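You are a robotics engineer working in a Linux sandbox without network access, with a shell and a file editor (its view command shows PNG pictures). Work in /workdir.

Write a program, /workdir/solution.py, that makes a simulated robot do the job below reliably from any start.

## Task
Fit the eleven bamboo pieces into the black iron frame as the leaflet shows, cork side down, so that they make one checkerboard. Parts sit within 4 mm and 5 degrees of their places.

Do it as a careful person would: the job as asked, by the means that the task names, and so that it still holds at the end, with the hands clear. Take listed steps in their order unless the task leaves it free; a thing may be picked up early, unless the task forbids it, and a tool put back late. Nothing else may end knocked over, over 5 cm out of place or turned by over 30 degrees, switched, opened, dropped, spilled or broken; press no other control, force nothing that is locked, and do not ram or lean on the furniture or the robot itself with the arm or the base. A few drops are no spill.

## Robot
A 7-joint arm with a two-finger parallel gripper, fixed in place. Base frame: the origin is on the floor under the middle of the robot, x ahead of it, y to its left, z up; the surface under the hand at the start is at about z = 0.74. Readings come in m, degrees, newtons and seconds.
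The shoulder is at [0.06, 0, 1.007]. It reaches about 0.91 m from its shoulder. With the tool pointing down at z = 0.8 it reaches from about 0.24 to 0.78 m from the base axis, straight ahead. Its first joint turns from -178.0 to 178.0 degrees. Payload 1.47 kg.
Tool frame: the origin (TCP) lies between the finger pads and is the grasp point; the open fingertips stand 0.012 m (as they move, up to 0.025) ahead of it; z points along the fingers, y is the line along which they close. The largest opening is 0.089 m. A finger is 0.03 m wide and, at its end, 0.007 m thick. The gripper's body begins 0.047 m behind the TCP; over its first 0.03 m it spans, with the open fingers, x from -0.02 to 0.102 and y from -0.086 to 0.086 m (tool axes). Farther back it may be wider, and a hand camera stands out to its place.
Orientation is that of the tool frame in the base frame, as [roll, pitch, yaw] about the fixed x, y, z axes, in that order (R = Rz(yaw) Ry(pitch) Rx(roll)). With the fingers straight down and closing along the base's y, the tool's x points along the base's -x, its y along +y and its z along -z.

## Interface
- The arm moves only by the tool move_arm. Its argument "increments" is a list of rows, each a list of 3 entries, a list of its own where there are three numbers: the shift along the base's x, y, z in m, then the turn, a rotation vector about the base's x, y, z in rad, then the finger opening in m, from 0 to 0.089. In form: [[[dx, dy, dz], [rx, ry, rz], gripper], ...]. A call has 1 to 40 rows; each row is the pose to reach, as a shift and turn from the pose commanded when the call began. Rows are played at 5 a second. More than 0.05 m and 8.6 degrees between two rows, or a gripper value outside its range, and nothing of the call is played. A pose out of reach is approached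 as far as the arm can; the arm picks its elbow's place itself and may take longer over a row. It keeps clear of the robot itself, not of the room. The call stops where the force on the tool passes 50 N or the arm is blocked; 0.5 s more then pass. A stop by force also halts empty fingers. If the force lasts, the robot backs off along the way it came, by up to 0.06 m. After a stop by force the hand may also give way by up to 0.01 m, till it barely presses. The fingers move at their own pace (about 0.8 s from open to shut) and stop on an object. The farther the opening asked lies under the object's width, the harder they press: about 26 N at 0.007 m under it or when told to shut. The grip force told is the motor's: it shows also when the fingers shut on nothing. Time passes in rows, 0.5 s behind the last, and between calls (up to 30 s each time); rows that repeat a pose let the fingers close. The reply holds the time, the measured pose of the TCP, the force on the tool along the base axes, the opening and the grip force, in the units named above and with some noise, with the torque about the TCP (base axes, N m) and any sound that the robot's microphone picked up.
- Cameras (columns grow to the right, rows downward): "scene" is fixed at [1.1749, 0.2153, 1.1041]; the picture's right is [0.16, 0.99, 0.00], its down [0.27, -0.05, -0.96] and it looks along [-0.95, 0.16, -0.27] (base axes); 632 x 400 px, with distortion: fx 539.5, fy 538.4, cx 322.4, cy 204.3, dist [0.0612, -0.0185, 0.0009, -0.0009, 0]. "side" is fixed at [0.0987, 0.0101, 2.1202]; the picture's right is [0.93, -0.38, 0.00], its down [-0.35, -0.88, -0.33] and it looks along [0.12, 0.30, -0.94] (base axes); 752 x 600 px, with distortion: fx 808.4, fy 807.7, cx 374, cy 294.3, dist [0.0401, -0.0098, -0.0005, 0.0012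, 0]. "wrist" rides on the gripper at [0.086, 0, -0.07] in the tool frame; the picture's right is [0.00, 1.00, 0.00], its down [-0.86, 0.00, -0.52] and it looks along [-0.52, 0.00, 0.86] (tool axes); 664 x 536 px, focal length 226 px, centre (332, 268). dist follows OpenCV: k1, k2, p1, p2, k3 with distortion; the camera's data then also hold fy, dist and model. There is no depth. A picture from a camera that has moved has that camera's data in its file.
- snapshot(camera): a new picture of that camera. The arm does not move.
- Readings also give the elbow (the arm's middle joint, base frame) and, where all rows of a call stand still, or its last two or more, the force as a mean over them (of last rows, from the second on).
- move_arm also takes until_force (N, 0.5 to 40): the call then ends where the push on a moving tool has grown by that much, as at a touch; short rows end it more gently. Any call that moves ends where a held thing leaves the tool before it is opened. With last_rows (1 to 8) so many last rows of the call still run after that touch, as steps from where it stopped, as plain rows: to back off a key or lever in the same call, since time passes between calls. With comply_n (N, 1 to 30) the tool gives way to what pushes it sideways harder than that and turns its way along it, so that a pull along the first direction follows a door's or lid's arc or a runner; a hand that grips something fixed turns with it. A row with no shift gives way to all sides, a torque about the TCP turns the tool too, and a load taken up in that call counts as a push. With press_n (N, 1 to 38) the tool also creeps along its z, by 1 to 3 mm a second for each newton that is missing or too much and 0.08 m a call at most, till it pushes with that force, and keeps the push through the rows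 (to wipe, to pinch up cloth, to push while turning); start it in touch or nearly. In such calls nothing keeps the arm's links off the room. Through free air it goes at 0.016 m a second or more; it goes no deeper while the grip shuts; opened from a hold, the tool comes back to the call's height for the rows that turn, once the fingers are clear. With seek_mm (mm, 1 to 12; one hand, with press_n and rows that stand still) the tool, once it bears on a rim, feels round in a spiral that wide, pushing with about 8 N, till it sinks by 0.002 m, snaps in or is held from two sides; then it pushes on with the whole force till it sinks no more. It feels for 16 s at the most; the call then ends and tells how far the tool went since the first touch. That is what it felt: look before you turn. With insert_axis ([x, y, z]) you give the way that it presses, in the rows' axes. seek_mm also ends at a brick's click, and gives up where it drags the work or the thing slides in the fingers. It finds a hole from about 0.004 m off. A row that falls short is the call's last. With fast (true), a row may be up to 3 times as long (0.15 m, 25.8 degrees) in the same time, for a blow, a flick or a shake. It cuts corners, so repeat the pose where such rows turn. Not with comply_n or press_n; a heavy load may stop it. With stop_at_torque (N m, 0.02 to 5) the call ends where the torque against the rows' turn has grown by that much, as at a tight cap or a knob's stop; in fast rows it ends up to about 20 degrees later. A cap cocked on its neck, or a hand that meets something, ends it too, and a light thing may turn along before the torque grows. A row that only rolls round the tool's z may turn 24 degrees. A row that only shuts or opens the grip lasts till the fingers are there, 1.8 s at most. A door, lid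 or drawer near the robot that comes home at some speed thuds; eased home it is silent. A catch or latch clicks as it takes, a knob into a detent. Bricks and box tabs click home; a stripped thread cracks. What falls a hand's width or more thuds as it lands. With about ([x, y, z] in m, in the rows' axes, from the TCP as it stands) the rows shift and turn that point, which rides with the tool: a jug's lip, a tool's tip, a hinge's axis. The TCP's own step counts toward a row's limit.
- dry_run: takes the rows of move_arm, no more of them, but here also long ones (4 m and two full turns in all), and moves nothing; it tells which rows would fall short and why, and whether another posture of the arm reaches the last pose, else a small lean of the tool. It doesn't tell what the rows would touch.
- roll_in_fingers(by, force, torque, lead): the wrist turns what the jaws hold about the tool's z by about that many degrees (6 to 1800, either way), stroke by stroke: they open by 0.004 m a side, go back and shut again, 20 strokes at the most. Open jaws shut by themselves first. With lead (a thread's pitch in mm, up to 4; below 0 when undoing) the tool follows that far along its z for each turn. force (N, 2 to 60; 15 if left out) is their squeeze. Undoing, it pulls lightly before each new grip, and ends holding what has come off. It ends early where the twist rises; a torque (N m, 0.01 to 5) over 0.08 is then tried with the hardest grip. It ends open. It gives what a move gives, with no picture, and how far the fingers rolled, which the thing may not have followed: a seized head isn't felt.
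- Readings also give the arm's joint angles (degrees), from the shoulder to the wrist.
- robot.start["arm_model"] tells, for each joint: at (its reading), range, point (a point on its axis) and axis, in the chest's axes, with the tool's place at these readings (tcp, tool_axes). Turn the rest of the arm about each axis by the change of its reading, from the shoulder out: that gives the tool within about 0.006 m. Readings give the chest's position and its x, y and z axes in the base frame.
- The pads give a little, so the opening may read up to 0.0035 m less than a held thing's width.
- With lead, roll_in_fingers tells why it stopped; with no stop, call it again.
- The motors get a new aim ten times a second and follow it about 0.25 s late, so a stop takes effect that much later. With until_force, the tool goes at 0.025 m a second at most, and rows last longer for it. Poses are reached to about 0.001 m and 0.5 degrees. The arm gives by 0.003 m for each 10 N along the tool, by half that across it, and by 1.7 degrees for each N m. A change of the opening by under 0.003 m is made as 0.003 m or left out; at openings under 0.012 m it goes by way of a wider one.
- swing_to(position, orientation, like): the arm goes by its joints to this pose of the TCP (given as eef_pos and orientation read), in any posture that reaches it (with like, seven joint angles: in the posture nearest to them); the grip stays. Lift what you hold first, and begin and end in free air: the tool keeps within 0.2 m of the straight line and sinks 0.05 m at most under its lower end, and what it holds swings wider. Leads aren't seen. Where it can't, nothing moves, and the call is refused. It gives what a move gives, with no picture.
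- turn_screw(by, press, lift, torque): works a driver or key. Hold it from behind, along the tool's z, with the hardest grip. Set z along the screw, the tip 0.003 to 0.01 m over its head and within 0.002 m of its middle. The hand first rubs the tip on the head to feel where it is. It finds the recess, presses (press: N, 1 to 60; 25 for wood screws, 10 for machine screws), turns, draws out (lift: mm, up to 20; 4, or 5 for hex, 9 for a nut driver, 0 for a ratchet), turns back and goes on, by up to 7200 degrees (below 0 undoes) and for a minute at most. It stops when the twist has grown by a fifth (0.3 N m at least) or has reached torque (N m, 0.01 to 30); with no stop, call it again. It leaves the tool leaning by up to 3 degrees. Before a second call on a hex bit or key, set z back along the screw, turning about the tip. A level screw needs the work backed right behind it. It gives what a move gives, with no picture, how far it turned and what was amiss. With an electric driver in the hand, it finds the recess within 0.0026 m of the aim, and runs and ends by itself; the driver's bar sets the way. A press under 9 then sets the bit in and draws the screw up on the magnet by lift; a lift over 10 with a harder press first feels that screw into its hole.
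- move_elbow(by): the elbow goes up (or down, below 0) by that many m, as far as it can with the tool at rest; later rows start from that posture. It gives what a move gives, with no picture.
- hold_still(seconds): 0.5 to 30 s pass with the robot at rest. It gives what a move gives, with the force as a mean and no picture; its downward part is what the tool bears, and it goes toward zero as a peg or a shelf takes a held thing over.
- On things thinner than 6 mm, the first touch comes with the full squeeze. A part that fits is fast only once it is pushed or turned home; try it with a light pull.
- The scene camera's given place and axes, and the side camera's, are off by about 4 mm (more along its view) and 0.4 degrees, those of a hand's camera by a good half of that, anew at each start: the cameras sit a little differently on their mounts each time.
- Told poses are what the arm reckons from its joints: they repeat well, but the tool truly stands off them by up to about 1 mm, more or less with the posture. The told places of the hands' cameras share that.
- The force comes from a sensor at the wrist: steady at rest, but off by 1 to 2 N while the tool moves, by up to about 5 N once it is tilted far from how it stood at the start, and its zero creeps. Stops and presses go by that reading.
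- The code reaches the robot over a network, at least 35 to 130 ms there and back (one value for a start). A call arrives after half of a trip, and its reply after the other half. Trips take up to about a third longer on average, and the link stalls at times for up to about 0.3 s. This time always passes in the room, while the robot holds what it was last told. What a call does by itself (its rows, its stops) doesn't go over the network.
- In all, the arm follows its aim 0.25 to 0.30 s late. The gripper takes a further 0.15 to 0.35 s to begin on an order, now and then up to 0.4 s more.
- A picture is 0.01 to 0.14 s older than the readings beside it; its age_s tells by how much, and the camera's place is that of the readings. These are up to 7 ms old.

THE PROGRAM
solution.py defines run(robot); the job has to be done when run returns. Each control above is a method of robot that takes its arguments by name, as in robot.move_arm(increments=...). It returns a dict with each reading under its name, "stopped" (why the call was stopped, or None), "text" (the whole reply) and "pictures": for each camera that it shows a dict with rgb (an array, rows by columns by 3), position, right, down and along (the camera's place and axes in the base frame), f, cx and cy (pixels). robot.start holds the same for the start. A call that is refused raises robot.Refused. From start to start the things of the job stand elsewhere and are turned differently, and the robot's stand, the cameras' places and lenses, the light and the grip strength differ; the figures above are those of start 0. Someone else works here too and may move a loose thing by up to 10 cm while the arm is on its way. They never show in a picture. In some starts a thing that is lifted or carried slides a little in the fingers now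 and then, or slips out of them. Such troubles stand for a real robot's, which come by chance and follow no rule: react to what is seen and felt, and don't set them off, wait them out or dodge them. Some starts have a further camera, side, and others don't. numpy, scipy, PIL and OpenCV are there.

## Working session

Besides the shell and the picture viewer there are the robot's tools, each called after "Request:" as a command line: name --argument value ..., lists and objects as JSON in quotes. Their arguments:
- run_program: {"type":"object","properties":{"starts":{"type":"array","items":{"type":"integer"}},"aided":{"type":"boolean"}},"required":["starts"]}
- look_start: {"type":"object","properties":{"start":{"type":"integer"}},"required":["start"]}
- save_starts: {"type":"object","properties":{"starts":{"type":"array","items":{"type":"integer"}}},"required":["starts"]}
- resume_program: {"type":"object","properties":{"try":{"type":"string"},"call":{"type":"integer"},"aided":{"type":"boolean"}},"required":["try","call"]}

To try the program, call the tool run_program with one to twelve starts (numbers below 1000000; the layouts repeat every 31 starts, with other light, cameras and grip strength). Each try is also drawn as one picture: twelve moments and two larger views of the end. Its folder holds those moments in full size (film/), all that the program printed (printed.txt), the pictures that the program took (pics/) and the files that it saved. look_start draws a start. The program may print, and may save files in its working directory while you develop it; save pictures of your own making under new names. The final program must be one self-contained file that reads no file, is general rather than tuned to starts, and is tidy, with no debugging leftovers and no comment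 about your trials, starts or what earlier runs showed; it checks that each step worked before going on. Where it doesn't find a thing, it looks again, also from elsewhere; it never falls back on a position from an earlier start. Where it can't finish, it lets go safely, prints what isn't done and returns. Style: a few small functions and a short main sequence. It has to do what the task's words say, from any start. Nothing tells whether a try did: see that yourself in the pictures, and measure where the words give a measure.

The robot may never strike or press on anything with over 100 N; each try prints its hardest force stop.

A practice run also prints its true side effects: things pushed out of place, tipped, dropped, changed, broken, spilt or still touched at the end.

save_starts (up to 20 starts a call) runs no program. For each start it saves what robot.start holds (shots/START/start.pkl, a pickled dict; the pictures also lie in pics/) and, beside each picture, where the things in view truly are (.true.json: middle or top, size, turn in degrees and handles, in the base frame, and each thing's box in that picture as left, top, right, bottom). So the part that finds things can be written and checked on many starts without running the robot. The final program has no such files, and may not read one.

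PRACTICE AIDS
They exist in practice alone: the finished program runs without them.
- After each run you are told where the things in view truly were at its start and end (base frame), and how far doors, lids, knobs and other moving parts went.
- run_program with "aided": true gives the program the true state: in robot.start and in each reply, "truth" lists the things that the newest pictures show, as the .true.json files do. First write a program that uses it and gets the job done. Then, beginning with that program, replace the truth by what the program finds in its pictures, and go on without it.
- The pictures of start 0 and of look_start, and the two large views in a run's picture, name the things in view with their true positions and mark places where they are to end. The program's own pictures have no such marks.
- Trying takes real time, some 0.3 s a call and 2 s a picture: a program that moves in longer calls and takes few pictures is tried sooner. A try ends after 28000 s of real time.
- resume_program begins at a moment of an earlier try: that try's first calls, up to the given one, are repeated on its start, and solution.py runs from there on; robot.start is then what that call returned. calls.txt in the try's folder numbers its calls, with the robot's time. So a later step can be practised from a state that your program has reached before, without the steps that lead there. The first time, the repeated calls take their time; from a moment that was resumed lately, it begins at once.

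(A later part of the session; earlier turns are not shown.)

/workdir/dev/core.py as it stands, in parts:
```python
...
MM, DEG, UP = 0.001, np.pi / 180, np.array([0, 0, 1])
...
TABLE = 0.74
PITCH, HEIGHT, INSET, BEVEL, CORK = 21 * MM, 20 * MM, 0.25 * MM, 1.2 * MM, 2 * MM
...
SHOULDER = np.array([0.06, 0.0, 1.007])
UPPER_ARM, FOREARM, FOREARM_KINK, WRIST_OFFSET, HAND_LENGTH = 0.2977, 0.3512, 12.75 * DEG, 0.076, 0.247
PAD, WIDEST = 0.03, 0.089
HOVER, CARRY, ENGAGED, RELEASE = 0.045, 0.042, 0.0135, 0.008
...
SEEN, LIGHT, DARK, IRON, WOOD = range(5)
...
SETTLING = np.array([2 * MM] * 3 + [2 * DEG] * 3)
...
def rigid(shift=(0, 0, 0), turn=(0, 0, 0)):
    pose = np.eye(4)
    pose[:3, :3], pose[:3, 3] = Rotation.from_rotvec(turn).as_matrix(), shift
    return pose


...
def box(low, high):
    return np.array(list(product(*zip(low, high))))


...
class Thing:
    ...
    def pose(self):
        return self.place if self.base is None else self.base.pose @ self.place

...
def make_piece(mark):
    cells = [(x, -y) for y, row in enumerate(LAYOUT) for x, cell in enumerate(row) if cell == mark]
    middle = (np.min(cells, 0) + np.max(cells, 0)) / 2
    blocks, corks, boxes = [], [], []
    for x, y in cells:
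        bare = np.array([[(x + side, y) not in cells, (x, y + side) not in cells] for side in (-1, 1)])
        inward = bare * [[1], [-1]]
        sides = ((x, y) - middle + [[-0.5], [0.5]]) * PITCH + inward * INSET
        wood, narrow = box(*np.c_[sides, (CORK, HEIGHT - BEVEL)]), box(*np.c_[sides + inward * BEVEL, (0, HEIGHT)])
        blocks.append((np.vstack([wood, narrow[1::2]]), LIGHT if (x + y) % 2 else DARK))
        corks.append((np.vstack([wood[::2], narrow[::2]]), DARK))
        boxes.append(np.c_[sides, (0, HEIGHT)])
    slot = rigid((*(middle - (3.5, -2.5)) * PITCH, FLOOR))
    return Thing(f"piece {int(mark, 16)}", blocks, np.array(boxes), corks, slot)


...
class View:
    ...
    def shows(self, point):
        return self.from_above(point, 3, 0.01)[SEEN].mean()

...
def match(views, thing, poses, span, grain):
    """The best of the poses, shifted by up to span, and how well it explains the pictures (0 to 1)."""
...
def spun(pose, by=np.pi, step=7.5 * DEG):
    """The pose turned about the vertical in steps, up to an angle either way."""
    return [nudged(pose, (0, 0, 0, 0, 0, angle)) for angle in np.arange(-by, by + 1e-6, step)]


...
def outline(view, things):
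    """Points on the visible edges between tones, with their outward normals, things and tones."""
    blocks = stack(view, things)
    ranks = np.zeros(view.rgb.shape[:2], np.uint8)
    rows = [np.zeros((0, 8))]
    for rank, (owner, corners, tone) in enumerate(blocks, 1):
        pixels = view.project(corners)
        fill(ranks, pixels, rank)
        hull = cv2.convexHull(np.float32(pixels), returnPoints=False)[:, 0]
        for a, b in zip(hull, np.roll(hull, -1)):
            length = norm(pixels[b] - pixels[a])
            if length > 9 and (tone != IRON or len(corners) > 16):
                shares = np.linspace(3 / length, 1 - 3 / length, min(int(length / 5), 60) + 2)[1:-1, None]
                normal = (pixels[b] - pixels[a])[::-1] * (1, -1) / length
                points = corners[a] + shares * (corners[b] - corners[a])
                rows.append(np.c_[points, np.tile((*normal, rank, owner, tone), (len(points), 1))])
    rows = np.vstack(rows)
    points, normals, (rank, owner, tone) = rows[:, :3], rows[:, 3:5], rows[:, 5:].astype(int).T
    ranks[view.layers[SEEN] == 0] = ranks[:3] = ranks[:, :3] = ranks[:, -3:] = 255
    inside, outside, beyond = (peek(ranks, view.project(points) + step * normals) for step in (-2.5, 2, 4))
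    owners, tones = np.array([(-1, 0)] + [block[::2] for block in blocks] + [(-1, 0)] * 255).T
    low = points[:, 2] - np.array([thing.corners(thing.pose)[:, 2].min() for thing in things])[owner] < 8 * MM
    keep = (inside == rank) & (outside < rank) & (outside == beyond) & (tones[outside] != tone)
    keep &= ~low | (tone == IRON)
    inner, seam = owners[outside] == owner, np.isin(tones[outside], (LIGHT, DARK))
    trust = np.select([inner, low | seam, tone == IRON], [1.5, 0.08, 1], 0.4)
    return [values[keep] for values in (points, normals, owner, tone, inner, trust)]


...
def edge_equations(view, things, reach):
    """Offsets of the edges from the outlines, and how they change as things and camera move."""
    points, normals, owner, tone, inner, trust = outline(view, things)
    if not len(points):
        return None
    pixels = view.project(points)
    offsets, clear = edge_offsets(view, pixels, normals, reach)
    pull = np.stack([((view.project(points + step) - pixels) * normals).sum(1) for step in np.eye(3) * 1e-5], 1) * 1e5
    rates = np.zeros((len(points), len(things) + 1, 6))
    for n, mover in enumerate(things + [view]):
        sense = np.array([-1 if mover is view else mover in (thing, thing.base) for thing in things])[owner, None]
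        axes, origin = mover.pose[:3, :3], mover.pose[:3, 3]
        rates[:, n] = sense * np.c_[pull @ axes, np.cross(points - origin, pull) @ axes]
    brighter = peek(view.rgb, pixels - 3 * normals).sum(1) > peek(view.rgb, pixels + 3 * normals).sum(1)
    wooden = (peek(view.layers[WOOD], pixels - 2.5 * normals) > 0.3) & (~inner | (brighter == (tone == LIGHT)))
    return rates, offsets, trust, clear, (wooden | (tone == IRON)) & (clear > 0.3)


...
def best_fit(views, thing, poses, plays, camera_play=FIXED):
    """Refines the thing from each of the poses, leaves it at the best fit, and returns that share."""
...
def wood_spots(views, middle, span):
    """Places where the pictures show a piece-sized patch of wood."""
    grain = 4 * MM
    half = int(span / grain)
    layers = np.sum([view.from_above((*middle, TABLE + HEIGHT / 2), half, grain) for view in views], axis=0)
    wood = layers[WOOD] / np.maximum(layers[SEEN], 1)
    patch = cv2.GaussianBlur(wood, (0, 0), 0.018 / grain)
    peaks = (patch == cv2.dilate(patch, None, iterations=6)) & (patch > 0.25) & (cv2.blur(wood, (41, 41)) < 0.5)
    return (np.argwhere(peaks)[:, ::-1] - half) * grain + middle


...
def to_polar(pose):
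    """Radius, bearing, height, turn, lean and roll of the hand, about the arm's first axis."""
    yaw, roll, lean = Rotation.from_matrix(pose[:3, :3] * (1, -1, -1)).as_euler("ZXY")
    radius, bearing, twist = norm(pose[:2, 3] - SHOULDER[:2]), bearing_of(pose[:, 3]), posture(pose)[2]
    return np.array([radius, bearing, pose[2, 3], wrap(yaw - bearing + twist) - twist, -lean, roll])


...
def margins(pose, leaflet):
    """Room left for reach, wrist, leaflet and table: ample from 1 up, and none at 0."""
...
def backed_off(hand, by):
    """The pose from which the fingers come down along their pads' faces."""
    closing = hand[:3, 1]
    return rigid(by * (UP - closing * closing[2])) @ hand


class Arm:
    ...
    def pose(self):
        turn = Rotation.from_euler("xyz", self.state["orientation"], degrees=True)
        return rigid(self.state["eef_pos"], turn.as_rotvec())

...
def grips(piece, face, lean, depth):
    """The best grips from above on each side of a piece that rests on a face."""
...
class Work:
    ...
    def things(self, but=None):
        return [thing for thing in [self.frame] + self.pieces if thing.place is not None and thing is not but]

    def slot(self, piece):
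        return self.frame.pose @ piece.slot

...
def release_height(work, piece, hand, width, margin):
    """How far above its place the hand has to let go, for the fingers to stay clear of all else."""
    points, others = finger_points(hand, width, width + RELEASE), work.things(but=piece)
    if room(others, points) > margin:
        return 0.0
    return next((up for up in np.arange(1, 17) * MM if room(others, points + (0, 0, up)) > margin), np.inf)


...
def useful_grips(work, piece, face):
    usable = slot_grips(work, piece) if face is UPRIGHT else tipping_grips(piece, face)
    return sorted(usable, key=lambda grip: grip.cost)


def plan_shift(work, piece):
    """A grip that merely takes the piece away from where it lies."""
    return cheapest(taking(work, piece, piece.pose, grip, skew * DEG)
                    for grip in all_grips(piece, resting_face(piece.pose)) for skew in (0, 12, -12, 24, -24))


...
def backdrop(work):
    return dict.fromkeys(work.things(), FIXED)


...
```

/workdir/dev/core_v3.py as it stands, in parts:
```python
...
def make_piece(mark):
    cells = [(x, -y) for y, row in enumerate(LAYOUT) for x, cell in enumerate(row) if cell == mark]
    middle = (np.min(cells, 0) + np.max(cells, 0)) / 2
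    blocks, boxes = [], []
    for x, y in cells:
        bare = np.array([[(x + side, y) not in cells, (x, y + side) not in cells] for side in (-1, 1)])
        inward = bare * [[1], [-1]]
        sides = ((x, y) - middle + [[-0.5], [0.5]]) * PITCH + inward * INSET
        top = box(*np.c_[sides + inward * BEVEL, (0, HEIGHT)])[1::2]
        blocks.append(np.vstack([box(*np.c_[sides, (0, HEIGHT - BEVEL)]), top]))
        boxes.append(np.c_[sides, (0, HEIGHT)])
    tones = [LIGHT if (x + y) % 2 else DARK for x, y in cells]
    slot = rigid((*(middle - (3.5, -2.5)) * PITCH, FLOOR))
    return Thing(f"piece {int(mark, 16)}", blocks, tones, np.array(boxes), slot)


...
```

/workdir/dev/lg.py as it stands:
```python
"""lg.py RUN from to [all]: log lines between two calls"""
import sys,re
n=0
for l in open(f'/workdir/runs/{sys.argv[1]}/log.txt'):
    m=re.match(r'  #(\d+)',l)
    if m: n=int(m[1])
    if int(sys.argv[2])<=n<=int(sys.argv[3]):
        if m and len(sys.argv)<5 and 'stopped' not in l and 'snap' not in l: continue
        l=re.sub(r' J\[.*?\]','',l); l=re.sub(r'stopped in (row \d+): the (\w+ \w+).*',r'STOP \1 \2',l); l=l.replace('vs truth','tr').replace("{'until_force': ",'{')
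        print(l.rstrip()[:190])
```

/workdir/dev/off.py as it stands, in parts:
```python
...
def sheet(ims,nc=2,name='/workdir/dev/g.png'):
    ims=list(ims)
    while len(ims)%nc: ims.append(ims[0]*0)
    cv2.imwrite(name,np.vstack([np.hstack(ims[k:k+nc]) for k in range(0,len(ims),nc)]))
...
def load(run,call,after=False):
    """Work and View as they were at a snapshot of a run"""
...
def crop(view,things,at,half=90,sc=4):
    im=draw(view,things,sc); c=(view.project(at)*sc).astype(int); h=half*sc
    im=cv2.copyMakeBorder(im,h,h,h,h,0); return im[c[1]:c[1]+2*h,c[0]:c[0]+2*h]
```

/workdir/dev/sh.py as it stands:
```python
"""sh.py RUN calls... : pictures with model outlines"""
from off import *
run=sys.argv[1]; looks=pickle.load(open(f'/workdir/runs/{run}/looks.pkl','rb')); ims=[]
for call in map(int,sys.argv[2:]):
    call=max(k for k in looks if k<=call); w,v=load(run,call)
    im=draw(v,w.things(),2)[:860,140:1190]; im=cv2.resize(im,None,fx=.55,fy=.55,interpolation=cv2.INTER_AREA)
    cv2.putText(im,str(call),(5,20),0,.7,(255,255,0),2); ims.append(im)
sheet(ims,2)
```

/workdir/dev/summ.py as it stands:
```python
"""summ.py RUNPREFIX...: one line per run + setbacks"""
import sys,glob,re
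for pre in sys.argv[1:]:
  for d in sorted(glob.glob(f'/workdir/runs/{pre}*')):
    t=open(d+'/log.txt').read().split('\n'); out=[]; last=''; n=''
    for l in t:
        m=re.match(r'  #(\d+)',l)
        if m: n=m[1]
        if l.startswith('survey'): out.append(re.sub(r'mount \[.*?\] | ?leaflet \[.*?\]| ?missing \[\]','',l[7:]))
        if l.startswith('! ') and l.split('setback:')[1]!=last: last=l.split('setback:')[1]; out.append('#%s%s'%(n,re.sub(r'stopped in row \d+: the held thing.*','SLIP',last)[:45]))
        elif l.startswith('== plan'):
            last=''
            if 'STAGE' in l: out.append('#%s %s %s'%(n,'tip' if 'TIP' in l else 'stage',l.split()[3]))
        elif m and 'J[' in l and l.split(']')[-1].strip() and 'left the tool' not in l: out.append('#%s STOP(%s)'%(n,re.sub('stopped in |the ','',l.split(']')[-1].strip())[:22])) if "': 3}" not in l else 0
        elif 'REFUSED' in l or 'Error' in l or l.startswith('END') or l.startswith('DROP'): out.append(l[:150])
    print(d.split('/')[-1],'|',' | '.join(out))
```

```bash
cd /workdir/dev; sed -i "s/out.append('#%s STOP(%s)'.*/out.append('#%s STOP(%s)'%(n,re.sub('stopped in |the ','',l.split(']')[-1].strip())[:22])) if \"': 3}\" not in l else 0/; s/out.append('#%s stage %s'%(n,l.split()\[3\]))/out.append('#%s %s %s'%(n,'tip' if 'TIP' in l else 'stage',l.split()[3]))/" summ.py; python summ.py 014 | cut -c1-1500; grep -h "fit piece" ../runs/014*/log.txt | grep -v "mytilt [0-9]$" | sed 's/moved \[[^]]*\]//' | cut -c1-110 | awk 'NR<=50'
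```

```text
014_start2 |  | DROP plan {'piece 2': 2, 'piece 3': 2, 'piece 6': 1, 'piece 9': 1, 'piece 10': 2} | #13 piece 1 is not where it was | #39 tip 2 | #57 tip 2 | #75 tip 2 | #112 tip 3 | #130 tip 3 | #148 tip 3 | #166 tip 3 | #237 tip 6 | #255 tip 6 | #327 tip 9 | #364 tip 10 | #382 tip 10 | #399 tip 10 | #401 piece 10 is not where it was | #410 tip 10 | #412 piece 10 is not where it was | #421 tip 10 | #423 piece 10 is not where it was | #432 tip 10 | #434 piece 10 is not where it was | #443 tip 10 | #445 piece 10 is not where it was | #454 tip 10 | #456 piece 10 is not where it was | #465 tip 10 | #467 piece 10 is not where it was | #476 tip 10 | #478 piece 10 is not where it was | #487 tip 10 | #489 piece 10 is not where it was | #498 tip 10 | #500 piece 10 is not where it was | #509 tip 10 | #511 piece 10 is not where it was | #520 tip 10 | #522 piece 10 is not where it was | #531 tip 10 | #533 piece 10 is not where it was | END seated 9
014_start3 |  | DROP plan {'piece 2': 1, 'piece 5': 2, 'piece 8': 1, 'piece 9': 2} | #29 tip 2 | #45 the arm fell short | #55 tip 2 | #129 tip 5 | #146 tip 5 | #163 tip 5 | #181 tip 5 | #218 no grip reaches piece 6 and its slot | END seated 5
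014_start4 |  | DROP plan {'piece 1': 1, 'piece 5': 1, 'piece 6': 1, 'piece 9': 1} | #11 tip 1 | #13 tip 1 | #15 tip 1 | #32 tip 1 | #131 tip 5 | #148 tip 5 | #190 tip 6 | #208 tip 6 | #252 piece 7 has slid in the fingers | #294 tip 9 | END seated 11
014_start6 |  missing ['piece 6', 'piece 8'] | DROP plan {'piece 3': 1, 'piece 5': 1, 'piece 8': 1, 'piece 9': 1} | #55 tip 3 | #71 the arm fell short | #81 tip 3 | #106 SLIP | #153 tip 5 | #172 tip 5 | #240 tip 8 | #257 tip 8 | #292 tip 9 | #352 piece 11 has slid in the fingers | END seated 11
    fit piece 2 n6 0.84   vs truth [ 0.4  1.2 -0.1] yaw -2.5 tilt 90 mytilt 93
    fit piece 2 n2 0.77   vs truth [0.5 0.7 0.1] yaw -1.6 tilt 90 mytilt 92
    fit piece 2 n6 0.59   vs truth [-0.7  0.5  0.9] yaw 0.7 tilt 180 mytilt 178
    fit piece 2 n2 0.70   vs truth [-0.2 -0.1 -0.2] yaw -0.1 tilt 180 mytilt 178
    fit piece 3 n4 0.92   vs truth [0.7 1.1 1. ] yaw -0.9 tilt 90 mytilt 90
    fit piece 3 n2 0.90   vs truth [0.9 0.8 0.8] yaw -1.1 tilt 90 mytilt 91
    fit piece 3 n6 0.63   vs truth [ 2.2  4.  -9.5] yaw -2.1 tilt 158 mytilt 178
    fit piece 3 n2 0.74   vs truth [  2.8   3.7 -10. ] yaw -2.0 tilt 158 mytilt 178
    fit piece 3 n6 0.93   vs truth [-0.1  0.6  0.2] yaw -1.5 tilt 90 mytilt 91
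    fit piece 3 n2 0.70   vs truth [-0.1  0.3  0.7] yaw -0.3 tilt 90 mytilt 90
    fit piece 6 n6 0.93   vs truth [ 0.5 -0.4 -0.1] yaw 73.6 tilt 90 mytilt 93
    fit piece 6 n2 0.87   vs truth [ 0.6 -0.1 -0.1] yaw -88.8 tilt 90 mytilt 93
    fit piece 10 n2 0.87   vs truth [0.5 1.5 0.7] yaw 1.0 tilt 90 mytilt 89
    fit piece 10 n2 0.78   vs truth [0.4 1.  0.6] yaw 1.0 tilt 90 mytilt 89
    fit piece 10 n6 0.80   vs truth [0.4 0.1 1.2] yaw 0.3 tilt 180 mytilt 178
    fit piece 10 n2 0.49   vs truth [ 0.1 -0.2  1.1] yaw 0.5 tilt 180 mytilt 178
    fit piece 10 n6 0.75   vs truth [0.2 0.5 1.9] yaw 0.4 tilt 180 mytilt 178
    fit piece 10 n2 0.55   vs truth [-0.6  0.   1.8] yaw 0.4 tilt 180 mytilt 178
    fit piece 10 n6 0.79   vs truth [0.1 0.5 2. ] yaw 0.4 tilt 180 mytilt 177
    fit piece 10 n2 0.55   vs truth [0.1 0.2 1.2] yaw 0.6 tilt 180 mytilt 178
    fit piece 10 n6 0.81   vs truth [0.1 0.2 1.8] yaw 0.3 tilt 180 mytilt 177
    fit piece 10 n2 0.50   vs truth [-0.2 -0.   1.5] yaw 0.5 tilt 180 mytilt 177
    fit piece 10 n6 0.80   vs truth [0.3 0.4 2.1] yaw 0.1 tilt 180 mytilt 176
    fit piece 10 n2 0.52   vs truth [0.  0.2 1.3] yaw 0.5 tilt 180 mytilt 177
    fit piece 10 n6 0.81   vs truth [-0.2  0.4  2. ] yaw 0.1 tilt 180 mytilt 177
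    fit piece 10 n2 0.55   vs truth [-0.3  0.1  1.5] yaw 0.5 tilt 180 mytilt 177
    fit piece 10 n6 0.75   vs truth [0.3 0.4 1.7] yaw 0.5 tilt 180 mytilt 176
    fit piece 10 n2 0.55   vs truth [0.1 0.3 0.8] yaw 0.6 tilt 180 mytilt 176
    fit piece 10 n6 0.79   vs truth [0.1 0.5 1.8] yaw 0.4 tilt 180 mytilt 179
    fit piece 10 n2 0.53   vs truth [-0.2  0.1  1.1] yaw 0.5 tilt 180 mytilt 178
    fit piece 10 n6 0.83   vs truth [-0.   0.4  2.2] yaw 0.2 tilt 180 mytilt 177
    fit piece 10 n2 0.51   vs truth [-0.3  0.1  1.7] yaw 0.4 tilt 180 mytilt 177
    fit piece 10 n6 0.80   vs truth [0.3 0.5 1.8] yaw 0.2 tilt 180 mytilt 176
    fit piece 10 n2 0.53   vs truth [0.1 0.1 1.5] yaw 0.5 tilt 180 mytilt 177
    fit piece 10 n6 0.79   vs truth [0.3 0.5 1.9] yaw 0.4 tilt 180 mytilt 179
    fit piece 10 n2 0.55   vs truth [-0.   0.1  1. ] yaw 0.5 tilt 180 mytilt 178
    fit piece 10 n6 0.74   vs truth [0.2 0.5 2.2] yaw 0.3 tilt 180 mytilt 178
    fit piece 10 n2 0.52   vs truth [-0.2  0.1  1.5] yaw 0.4 tilt 180 mytilt 177
    fit piece 10 n6 0.70   vs truth [0.4 0.6 2. ] yaw 0.6 tilt 180 mytilt 176
    fit piece 10 n2 0.55   vs truth [0.  0.2 1. ] yaw 0.7 tilt 180 mytilt 177
    fit piece 10 n6 0.83   vs truth [-0.1  0.5  1.6] yaw 0.4 tilt 180 mytilt 178
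    fit piece 2 n4 0.93   vs truth [ 0.1 -0.5  0. ] yaw -2.1 tilt 90 mytilt 92
    fit piece 2 n2 0.94   vs truth [-0.4 -0.1  0.4] yaw -1.6 tilt 90 mytilt 91
    fit piece 5 n6 0.93   vs truth [-0.7  0.   0.3] yaw -1.6 tilt 90 mytilt 91
    fit piece 5 n2 0.79   vs truth [-0.7 -0.1  0.2] yaw -1.8 tilt 90 mytilt 92
    fit piece 5 n6 0.67   vs truth [ 0.3 -0.2  0.5] yaw -0.2 tilt 180 mytilt 178
    fit piece 5 n2 0.65   vs truth [-1.1 -0.6  0.8] yaw 0.1 tilt 180 mytilt 178
    fit piece 5 n6 0.96   vs truth [-0.2  0.2  1. ] yaw 1.0 tilt 90 mytilt 90
    fit piece 5 n2 0.87   vs truth [-0.4  0.6  0.6] yaw 1.0 tilt 90 mytilt 90
    fit piece 1 n6 0.92   vs truth [-0.8 -0.   0.3] yaw -88.8 tilt 90 mytilt 93
```

```bash
cd /workdir/dev; cat > t16.py <<'E'
from off import *
ims=[]
for run,call,n in [('014_start2',401,9),('014_start2',77,1),('014_start3',165,4)]:
    looks=pickle.load(open(f'/workdir/runs/{run}/looks.pkl','rb')); call=max(k for k in looks if k<=call)
    w,v=load(run,call); p=w.pieces[n]
    print(best_fit([v],p,[p.pose],backdrop(w)|{p:SETTLING}))
    ims.append(crop(v,w.things(),p.pose[:3,3],half=66,sc=3))
sheet(ims,3)
E
python t16.py; python lg.py 014_start3 43 47 all | cut -c1-200; python lg.py 014_start3 205 221 | cut -c1-200 | head -30;  grep -B2 "#71 " ../runs/014_start6/log.txt | cut -c1-200; grep -B3 "#45 " ../runs/014_start3/log.txt | cut -c1-200
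```

```text
0.4866666666666666
  #43 move n12  t80 pos [0.3628, 0.3504, 0.9198] ori [-179.9, 0.0, 49.0] g88.8/0 F[0.1, 0.2, 0.3]
  #44 snapshot
  #45 move n12  t83 pos [0.3592, 0.3874, 0.9201] ori [179.7, 0.0, 91.3] g88.8/0 F[-0.6, 0.3, 0.2]
! search setback: the arm fell short
! next_step setback: the arm fell short
 > recover
  #46 move n3  t84 pos [0.3593, 0.3872, 0.9203] ori [179.7, -0.2, 91.1] g88.8/0 F[-0.5, 0.0, 0.1]
  #47 move n1  t85 pos [0.3593, 0.3872, 0.9202] ori [179.7, -0.2, 91.1] g88.8/0 F[-0.4, 0.0, 0.1]
 > insert
  #207 snapshot
    fit piece 5 n1 0.96 moved [0.12 0.03 -0.00 | -0.38 0.04 0.02]  tr [-0.3  0.3 -0.2] yaw 0.1 tilt 0 mytilt 1
    fit frame n1 0.97 moved [0.20 0.26 -0.02 | -0.05 0.03 -0.02]  tr [-0.3 -0.3 -0. ] yaw -0.5 tilt 0 mytilt 0
    seats 1:-0.5,-0.7,-0.0 2:-0.2,-0.3,0.4 3:0.2,-0.0,-0.1 4:0.2,-0.3,0.0
    way in [1.00 -3.75 -0.00 | -0.00 -0.00 0.75]
  #218 snapshot
 > check_seats
    fit frame n1 0.97 moved [-0.03 0.13 0.00 | -0.03 0.01 -0.04]  tr [-0.4 -0.1 -0. ] yaw -0.5 tilt 0 mytilt 0
    seats 1:-0.5,-0.6,0.1 2:-0.1,-0.2,0.5 3:0.3,0.0,-0.1 4:0.3,-0.3,0.3 5:0.3,-0.3,0.1
    fit piece 5 n1 0.92 moved [0.05 -0.02 -0.02 | 0.07 -0.03 0.07] slot [0.36 -0.29 -0.02 | 0.07 -0.03 0.17] tr [ 0.1  0.2 -0. ] yaw -0.3 tilt 0 mytilt 0
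! plan_move setback: no grip reaches piece 6 and its slot
! next_step setback: no grip reaches piece 6 and its slot
 > recover
! plan_move setback: no grip reaches piece 6 and its slot
! next_step setback: no grip reaches piece 6 and its slot
 > recover
  #69 move n12  t120 pos [0.1922, 0.4904, 0.9193] ori [-179.9, -0.2, 75.1] g88.3/0 F[-0.2, -0.1, 0.0] J[53, 47, 44, 67, 148, -77, -160] 
  #70 snapshot
  #71 move n11  t122 pos [0.1792, 0.5141, 0.9199] ori [-179.7, 0.0, 104.6] g88.3/0 F[0.1, 0.1, -0.3] J[49, 68, 83, 60, 113, -95, -175] 
  #42 snapshot
  #43 move n12  t80 pos [0.3628, 0.3504, 0.9198] ori [-179.9, 0.0, 49.0] g88.8/0 F[0.1, 0.2, 0.3] J[18, 39, 52, 85, 149, -71, -156] 
  #44 snapshot
  #45 move n12  t83 pos [0.3592, 0.3874, 0.9201] ori [179.7, 0.0, 91.3] g88.8/0 F[-0.6, 0.3, 0.2] J[14, 69, 92, 80, 110, -95, -176] Traceback (most recent call last):
  File "/workdir/dev/t16.py", line 6, in <module>
    print(best_fit([v],p,[p.pose],backdrop(w)|{p:SETTLING}))
          ~~~~~~~~^^^^^^^^^^^^^^^^^^^^^^^^^^^^^^^^^^^^^^^^^
  File "/workdir/dev/core.py", line 447, in best_fit
    fits.append((refine([copy(view) for view in views], plays, camera_play)[thing], thing.pose))
                 ~~~~~~^^^^^^^^^^^^^^^^^^^^^^^^^^^^^^^^^^^^^^^^^^^^^^^^^^^^
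  File "/workdir/dev/core.py", line 424, in refine
    equations = [found for view in views if (found := edge_equations(view, things, reach))]
                                                      ~~~~~~~~~~~~~~^^^^^^^^^^^^^^^^^^^^^
  File "/workdir/dev/core.py", line 392, in edge_equations
    points, normals, owner, tone, inner, trust = outline(view, things)
                                                 ~~~~~~~^^^^^^^^^^^^^^
  File "/workdir/dev/core.py", line 344, in outline
    blocks = stack(view, things)
  File "/workdir/dev/core.py", line 338, in stack
    for corners, tone in things[n].visible_blocks(pose)]
                         ~~~~~~~~~~~~~~~~~~~~~~~~^^^^^^
  File "/workdir/dev/core.py", line 155, in visible_blocks
    return self.blocks + (self.underside if pose[2, 2] < 0.6 else [])
                                            ~~~~^^^^^^
TypeError: 'NoneType' object is not subscriptable
```

View /workdir/dev/g.png

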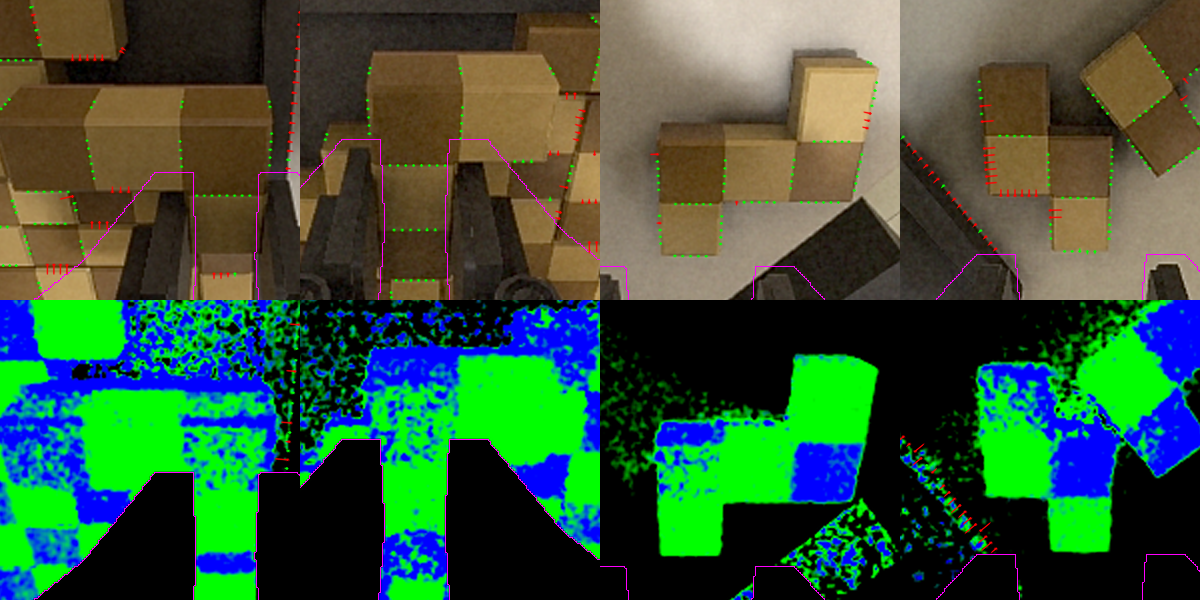

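```bash
cd /workdir/dev; cat > t16.py <<'E'
from off import *
ims=[]
for run,call,n in [('014_start2',401,9),('014_start2',423,9),('014_start3',165,4)]:
    looks=pickle.load(open(f'/workdir/runs/{run}/looks.pkl','rb')); call=max(k for k in looks if k<=call)
    w,v=load(run,call); p=w.pieces[n]
    print(best_fit([v],p,[p.pose],backdrop(w)|{p:SETTLING}))
    ims.append(crop(v,w.things(),p.pose[:3,3],half=66,sc=3))
sheet(ims,3)
w,v=load('014_start3',218); p=w.pieces[5]; print(w.leaflet.round(3), w.slot(p)[:3,3], p.pose[:3,3])
for lean,depth in product([0,8,16,24,32],(9,)):
  for g in grips(p,UPRIGHT,lean*DEG,depth*MM):
    h=w.slot(p)@g.pose; print(lean,round(g.width*1e3),np.round(to_polar(h)[3]/DEG),margins(h,w.leaflet).round(1),margins(backed_off(h,HOVER),w.leaflet).min().round(1),release_height(w,p,h,g.width,2*MM)) if lean in(0,16) else 0
print(len(useful_grips(w,p,UPRIGHT)), plan_shift(w,p).cost)
E
python t16.py
```

```text
0.4866666666666666
0.5460526315789475
0.6428571428571428
[[ 0.999  0.035  0.     0.36 ]
 [-0.035  0.999  0.     0.684]
 [ 0.     0.     1.     0.74 ]
 [ 0.     0.     0.     1.   ]] [0.30439641 0.55159538 0.74808372] [0.12800386 1.1186761  0.74      ]
0 42 -70.0 [5.7 2.1 6.3 3.6 6.3] 2.3 0.012
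0 42 -71.0 [5.9 2.1 6.2 3.6 6.3] 2.2 0.012
0 20 -68.0 [5.7 2.1 6.4 4.1 6.4] 2.3 0.012
0 42 -72.0 [6.1 2.  6.1 3.5 6.3] 2.2 0.012
0 42 21.0 [5.8 2.1 9.6 3.  6.3] 2.2 0.012
0 42 21.0 [6.4 2.  9.5 3.5 6.3] 2.2 0.012
0 20 19.0 [4.9 2.1 9.7 2.  6.4] 2.3 0.012
0 41 21.0 [6.9 2.  9.5 4.  6.3] 2.2 0.0
0 42 110.0 [5.7 2.1 3.6 3.6 6.3] 2.3 0.012
0 42 109.0 [5.9 2.1 3.7 3.6 6.3] 2.2 0.012
0 21 112.0 [5.7 2.1 3.4 4.1 6.4] 2.3 0.012
0 42 108.0 [6.1 2.  3.7 3.5 6.3] 2.2 0.012
0 42 -159.0 [5.8 2.1 0.3 6.3 6.3] 0.3 0.012
0 42 -159.0 [6.4 2.  0.3 6.9 6.3] 0.3 0.012
0 20 -161.0 [4.9 2.1 0.2 5.4 6.4] 0.2 0.012
0 41 -159.0 [6.9 2.  0.4 7.4 6.3] 0.4 0.0
16 42 -70.0 [6.7 1.8 5.8 3.4 5.7] 2.0 0.012
16 21 -68.0 [6.9 1.8 6.  3.9 5.9] 2.0 0.012
16 42 -72.0 [6.9 1.8 5.7 3.4 5.7] 2.0 0.009000000000000001
16 42 21.0 [9.1 1.2 9.3 4.7 5.7] 1.4 0.006
16 21 19.0 [8.3 1.3 9.5 3.7 5.9] 1.5 0.012
16 42 21.0 [9.6 1.2 9.3 5.2 5.7] 1.4 0.003
16 42 110.0 [4.3 2.4 3.3 3.5 5.7] 2.6 0.012
16 42 109.0 [4.6 2.4 3.4 3.5 5.7] 2.6 0.012
16 21 113.0 [4.1 2.5 3.1 4.  5.9] 2.7 0.006
16 42 111.0 [4.1 2.5 3.2 3.5 5.7] 2.6 0.012
16 42 -159.0 [2.5 3.  0.2 5.4 5.7] 0.2 0.012
16 41 -159.0 [3.  2.9 0.2 5.9 5.7] 0.3 0.0
16 20 -161.0 [1.2 3.1 0.1 4.1 5.9] 0.1 0.012
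16 42 -160.0 [1.9 3.  0.2 4.9 5.7] 0.2 0.012
216 inf
```

View /workdir/dev/g.png

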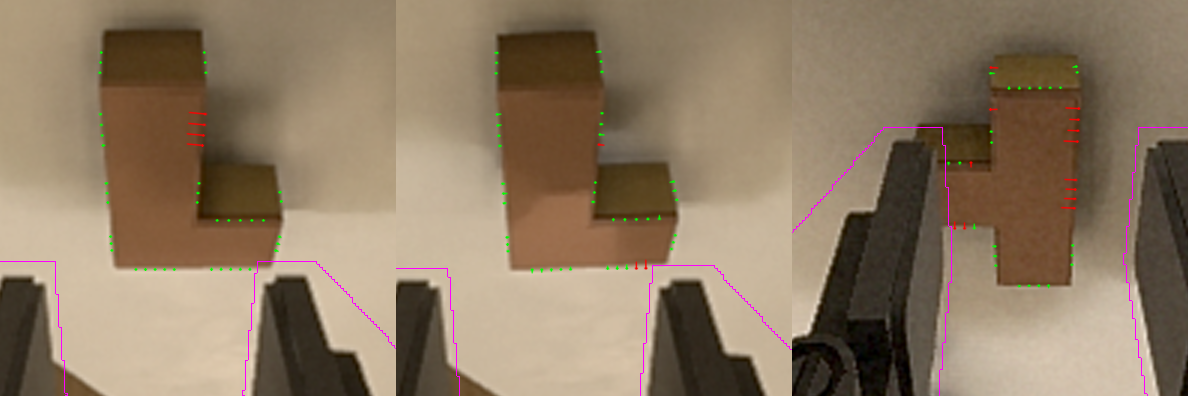

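```bash
cd /workdir/dev; cat > ed4.py <<'E'
s=open('core.py').read()
def rep(a,b,n=1):
    global s
    assert s.count(a)==n,(a,s.count(a))
    s=s.replace(a,b)
def between(a,b,new):
    global s
    i=s.index(a); j=s.index(b,i) if b else len(s); s=s[:i]+new+s[j:]
between("        wood, narrow = box(","        boxes.append",'''        top = box(*np.c_[sides + inward * BEVEL, (0, HEIGHT)])[1::2]
        blocks.append((np.vstack([box(*np.c_[sides, (CORK, HEIGHT - BEVEL)]), top]), LIGHT if (x + y) % 2 else DARK))
        corks.append((box(*np.c_[sides, (0, CORK)]), DARK))
''')
rep('''    return [values[keep] for values in (points, normals, owner, tone, inner, trust)]
''','''    chequered = inner & np.array([thing.pose[2, 2] > 0.6 for thing in things])[owner]
    return [values[keep] for values in (points, normals, owner, tone, chequered, trust)]
''')
rep("tone, inner, trust = outline","tone, chequered, trust = outline")
rep("(~inner | (brighter","(~chequered | (brighter")
rep('''    return (np.argwhere(peaks)[:, ::-1] - half) * grain + middle
''','''    spots = (np.argwhere(peaks)[:, ::-1] - half) * grain + middle
    return spots[norm(spots - SHOULDER[:2], axis=1) < REACH]
''')
rep("PAD, WIDEST = 0.03, 0.089","PAD, WIDEST, REACH = 0.03, 0.089, 0.95")
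open('core.py','w').write(s)
E
python ed4.py; cat > t21.py <<'E'
"""survey piece finding on logged runs"""
from off import *
NM="stepped zigzag crooked notched tee corner angle square long hooked thick".split()
for d in sorted(sum([glob.glob(f'/workdir/runs/{p}*') for p in sys.argv[1:]],[])):
    run=d.split('/')[-1]; looks=pickle.load(open(d+'/looks.pkl','rb')); ks=[k for k in sorted(looks) if looks[k]['arm'][2,3]>1][:9]
    ks=[k for k in ks if looks[k]['leaflet'] is None][-5:]
    views=[load(run,k)[1] for k in ks]; w,_=load(run,ks[-1]); mid=w.frame.pose[:2,3]
    spots=wood_spots(views,mid,.55); out=[]
    for n,p in enumerate(w.pieces):
        c=np.array(w.truth[NM[n]+' bamboo piece']['centre'][:2]); dd=norm(spots-c,axis=1); spot=spots[dd.argmin()]
        cl=sorted(views,key=lambda v:norm(v.pose[:2,3]-spot)-v.shows((*spot,TABLE)))[:2]
        pose,s1=match(cl[:1],p,spun(rigid((*spot,TABLE)),step=10*DEG),.02,2.5*MM); pose,s2=match(cl,p,spun(pose,6*DEG,3*DEG),5*MM,1.5*MM)
        if dd.min()>.018 or s1<.62 or s2<.66 or norm(pose[:2,3]-c)>.008: out.append('%d: spot %.0f s %.2f %.2f err %.0f'%(n+1,dd.min()*1e3,s1,s2,norm(pose[:2,3]-c)*1e3))
    print(run,len(spots),'|'.join(out))
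E
python t21.py 011_start0 013 014
```

```text
011_start0 17 4: spot 4 s 0.73 0.64 err 1|6: spot 7 s 0.65 0.63 err 0|7: spot 21 s 0.63 0.56 err 3|9: spot 3 s 0.55 0.62 err 4|10: spot 12 s 0.68 0.65 err 1
013_start1 20 
013_start12 16 9: spot 2 s 0.70 0.66 err 1
013_start15 14 10: spot 8 s 0.55 0.65 err 1
013_start20 16 
013_start26 16 7: spot 18 s 0.69 0.69 err 1
013_start9 14 5: spot 6 s 0.61 0.67 err 1|6: spot 6 s 0.72 0.64 err 2|8: spot 1 s 0.45 0.59 err 1|10: spot 12 s 0.66 0.66 err 1
014_start2 14 6: spot 14 s 0.66 0.65 err 2|7: spot 17 s 0.69 0.64 err 2
014_start3 16 1: spot 5 s 0.71 0.62 err 3|3: spot 2 s 0.74 0.63 err 3|6: spot 6 s 0.67 0.57 err 3|7: spot 19 s 0.76 0.63 err 4|9: spot 5 s 0.64 0.55 err 4|11: spot 10 s 0.75 0.64 err 3
014_start4 20 
014_start6 15 2: spot 8 s 0.54 0.66 err 2|6: spot 5 s 0.71 0.54 err 1|7: spot 18 s 0.74 0.68 err 1|8: spot 1 s 0.74 0.57 err 1|9: spot 5 s 0.65 0.64 err 1
```

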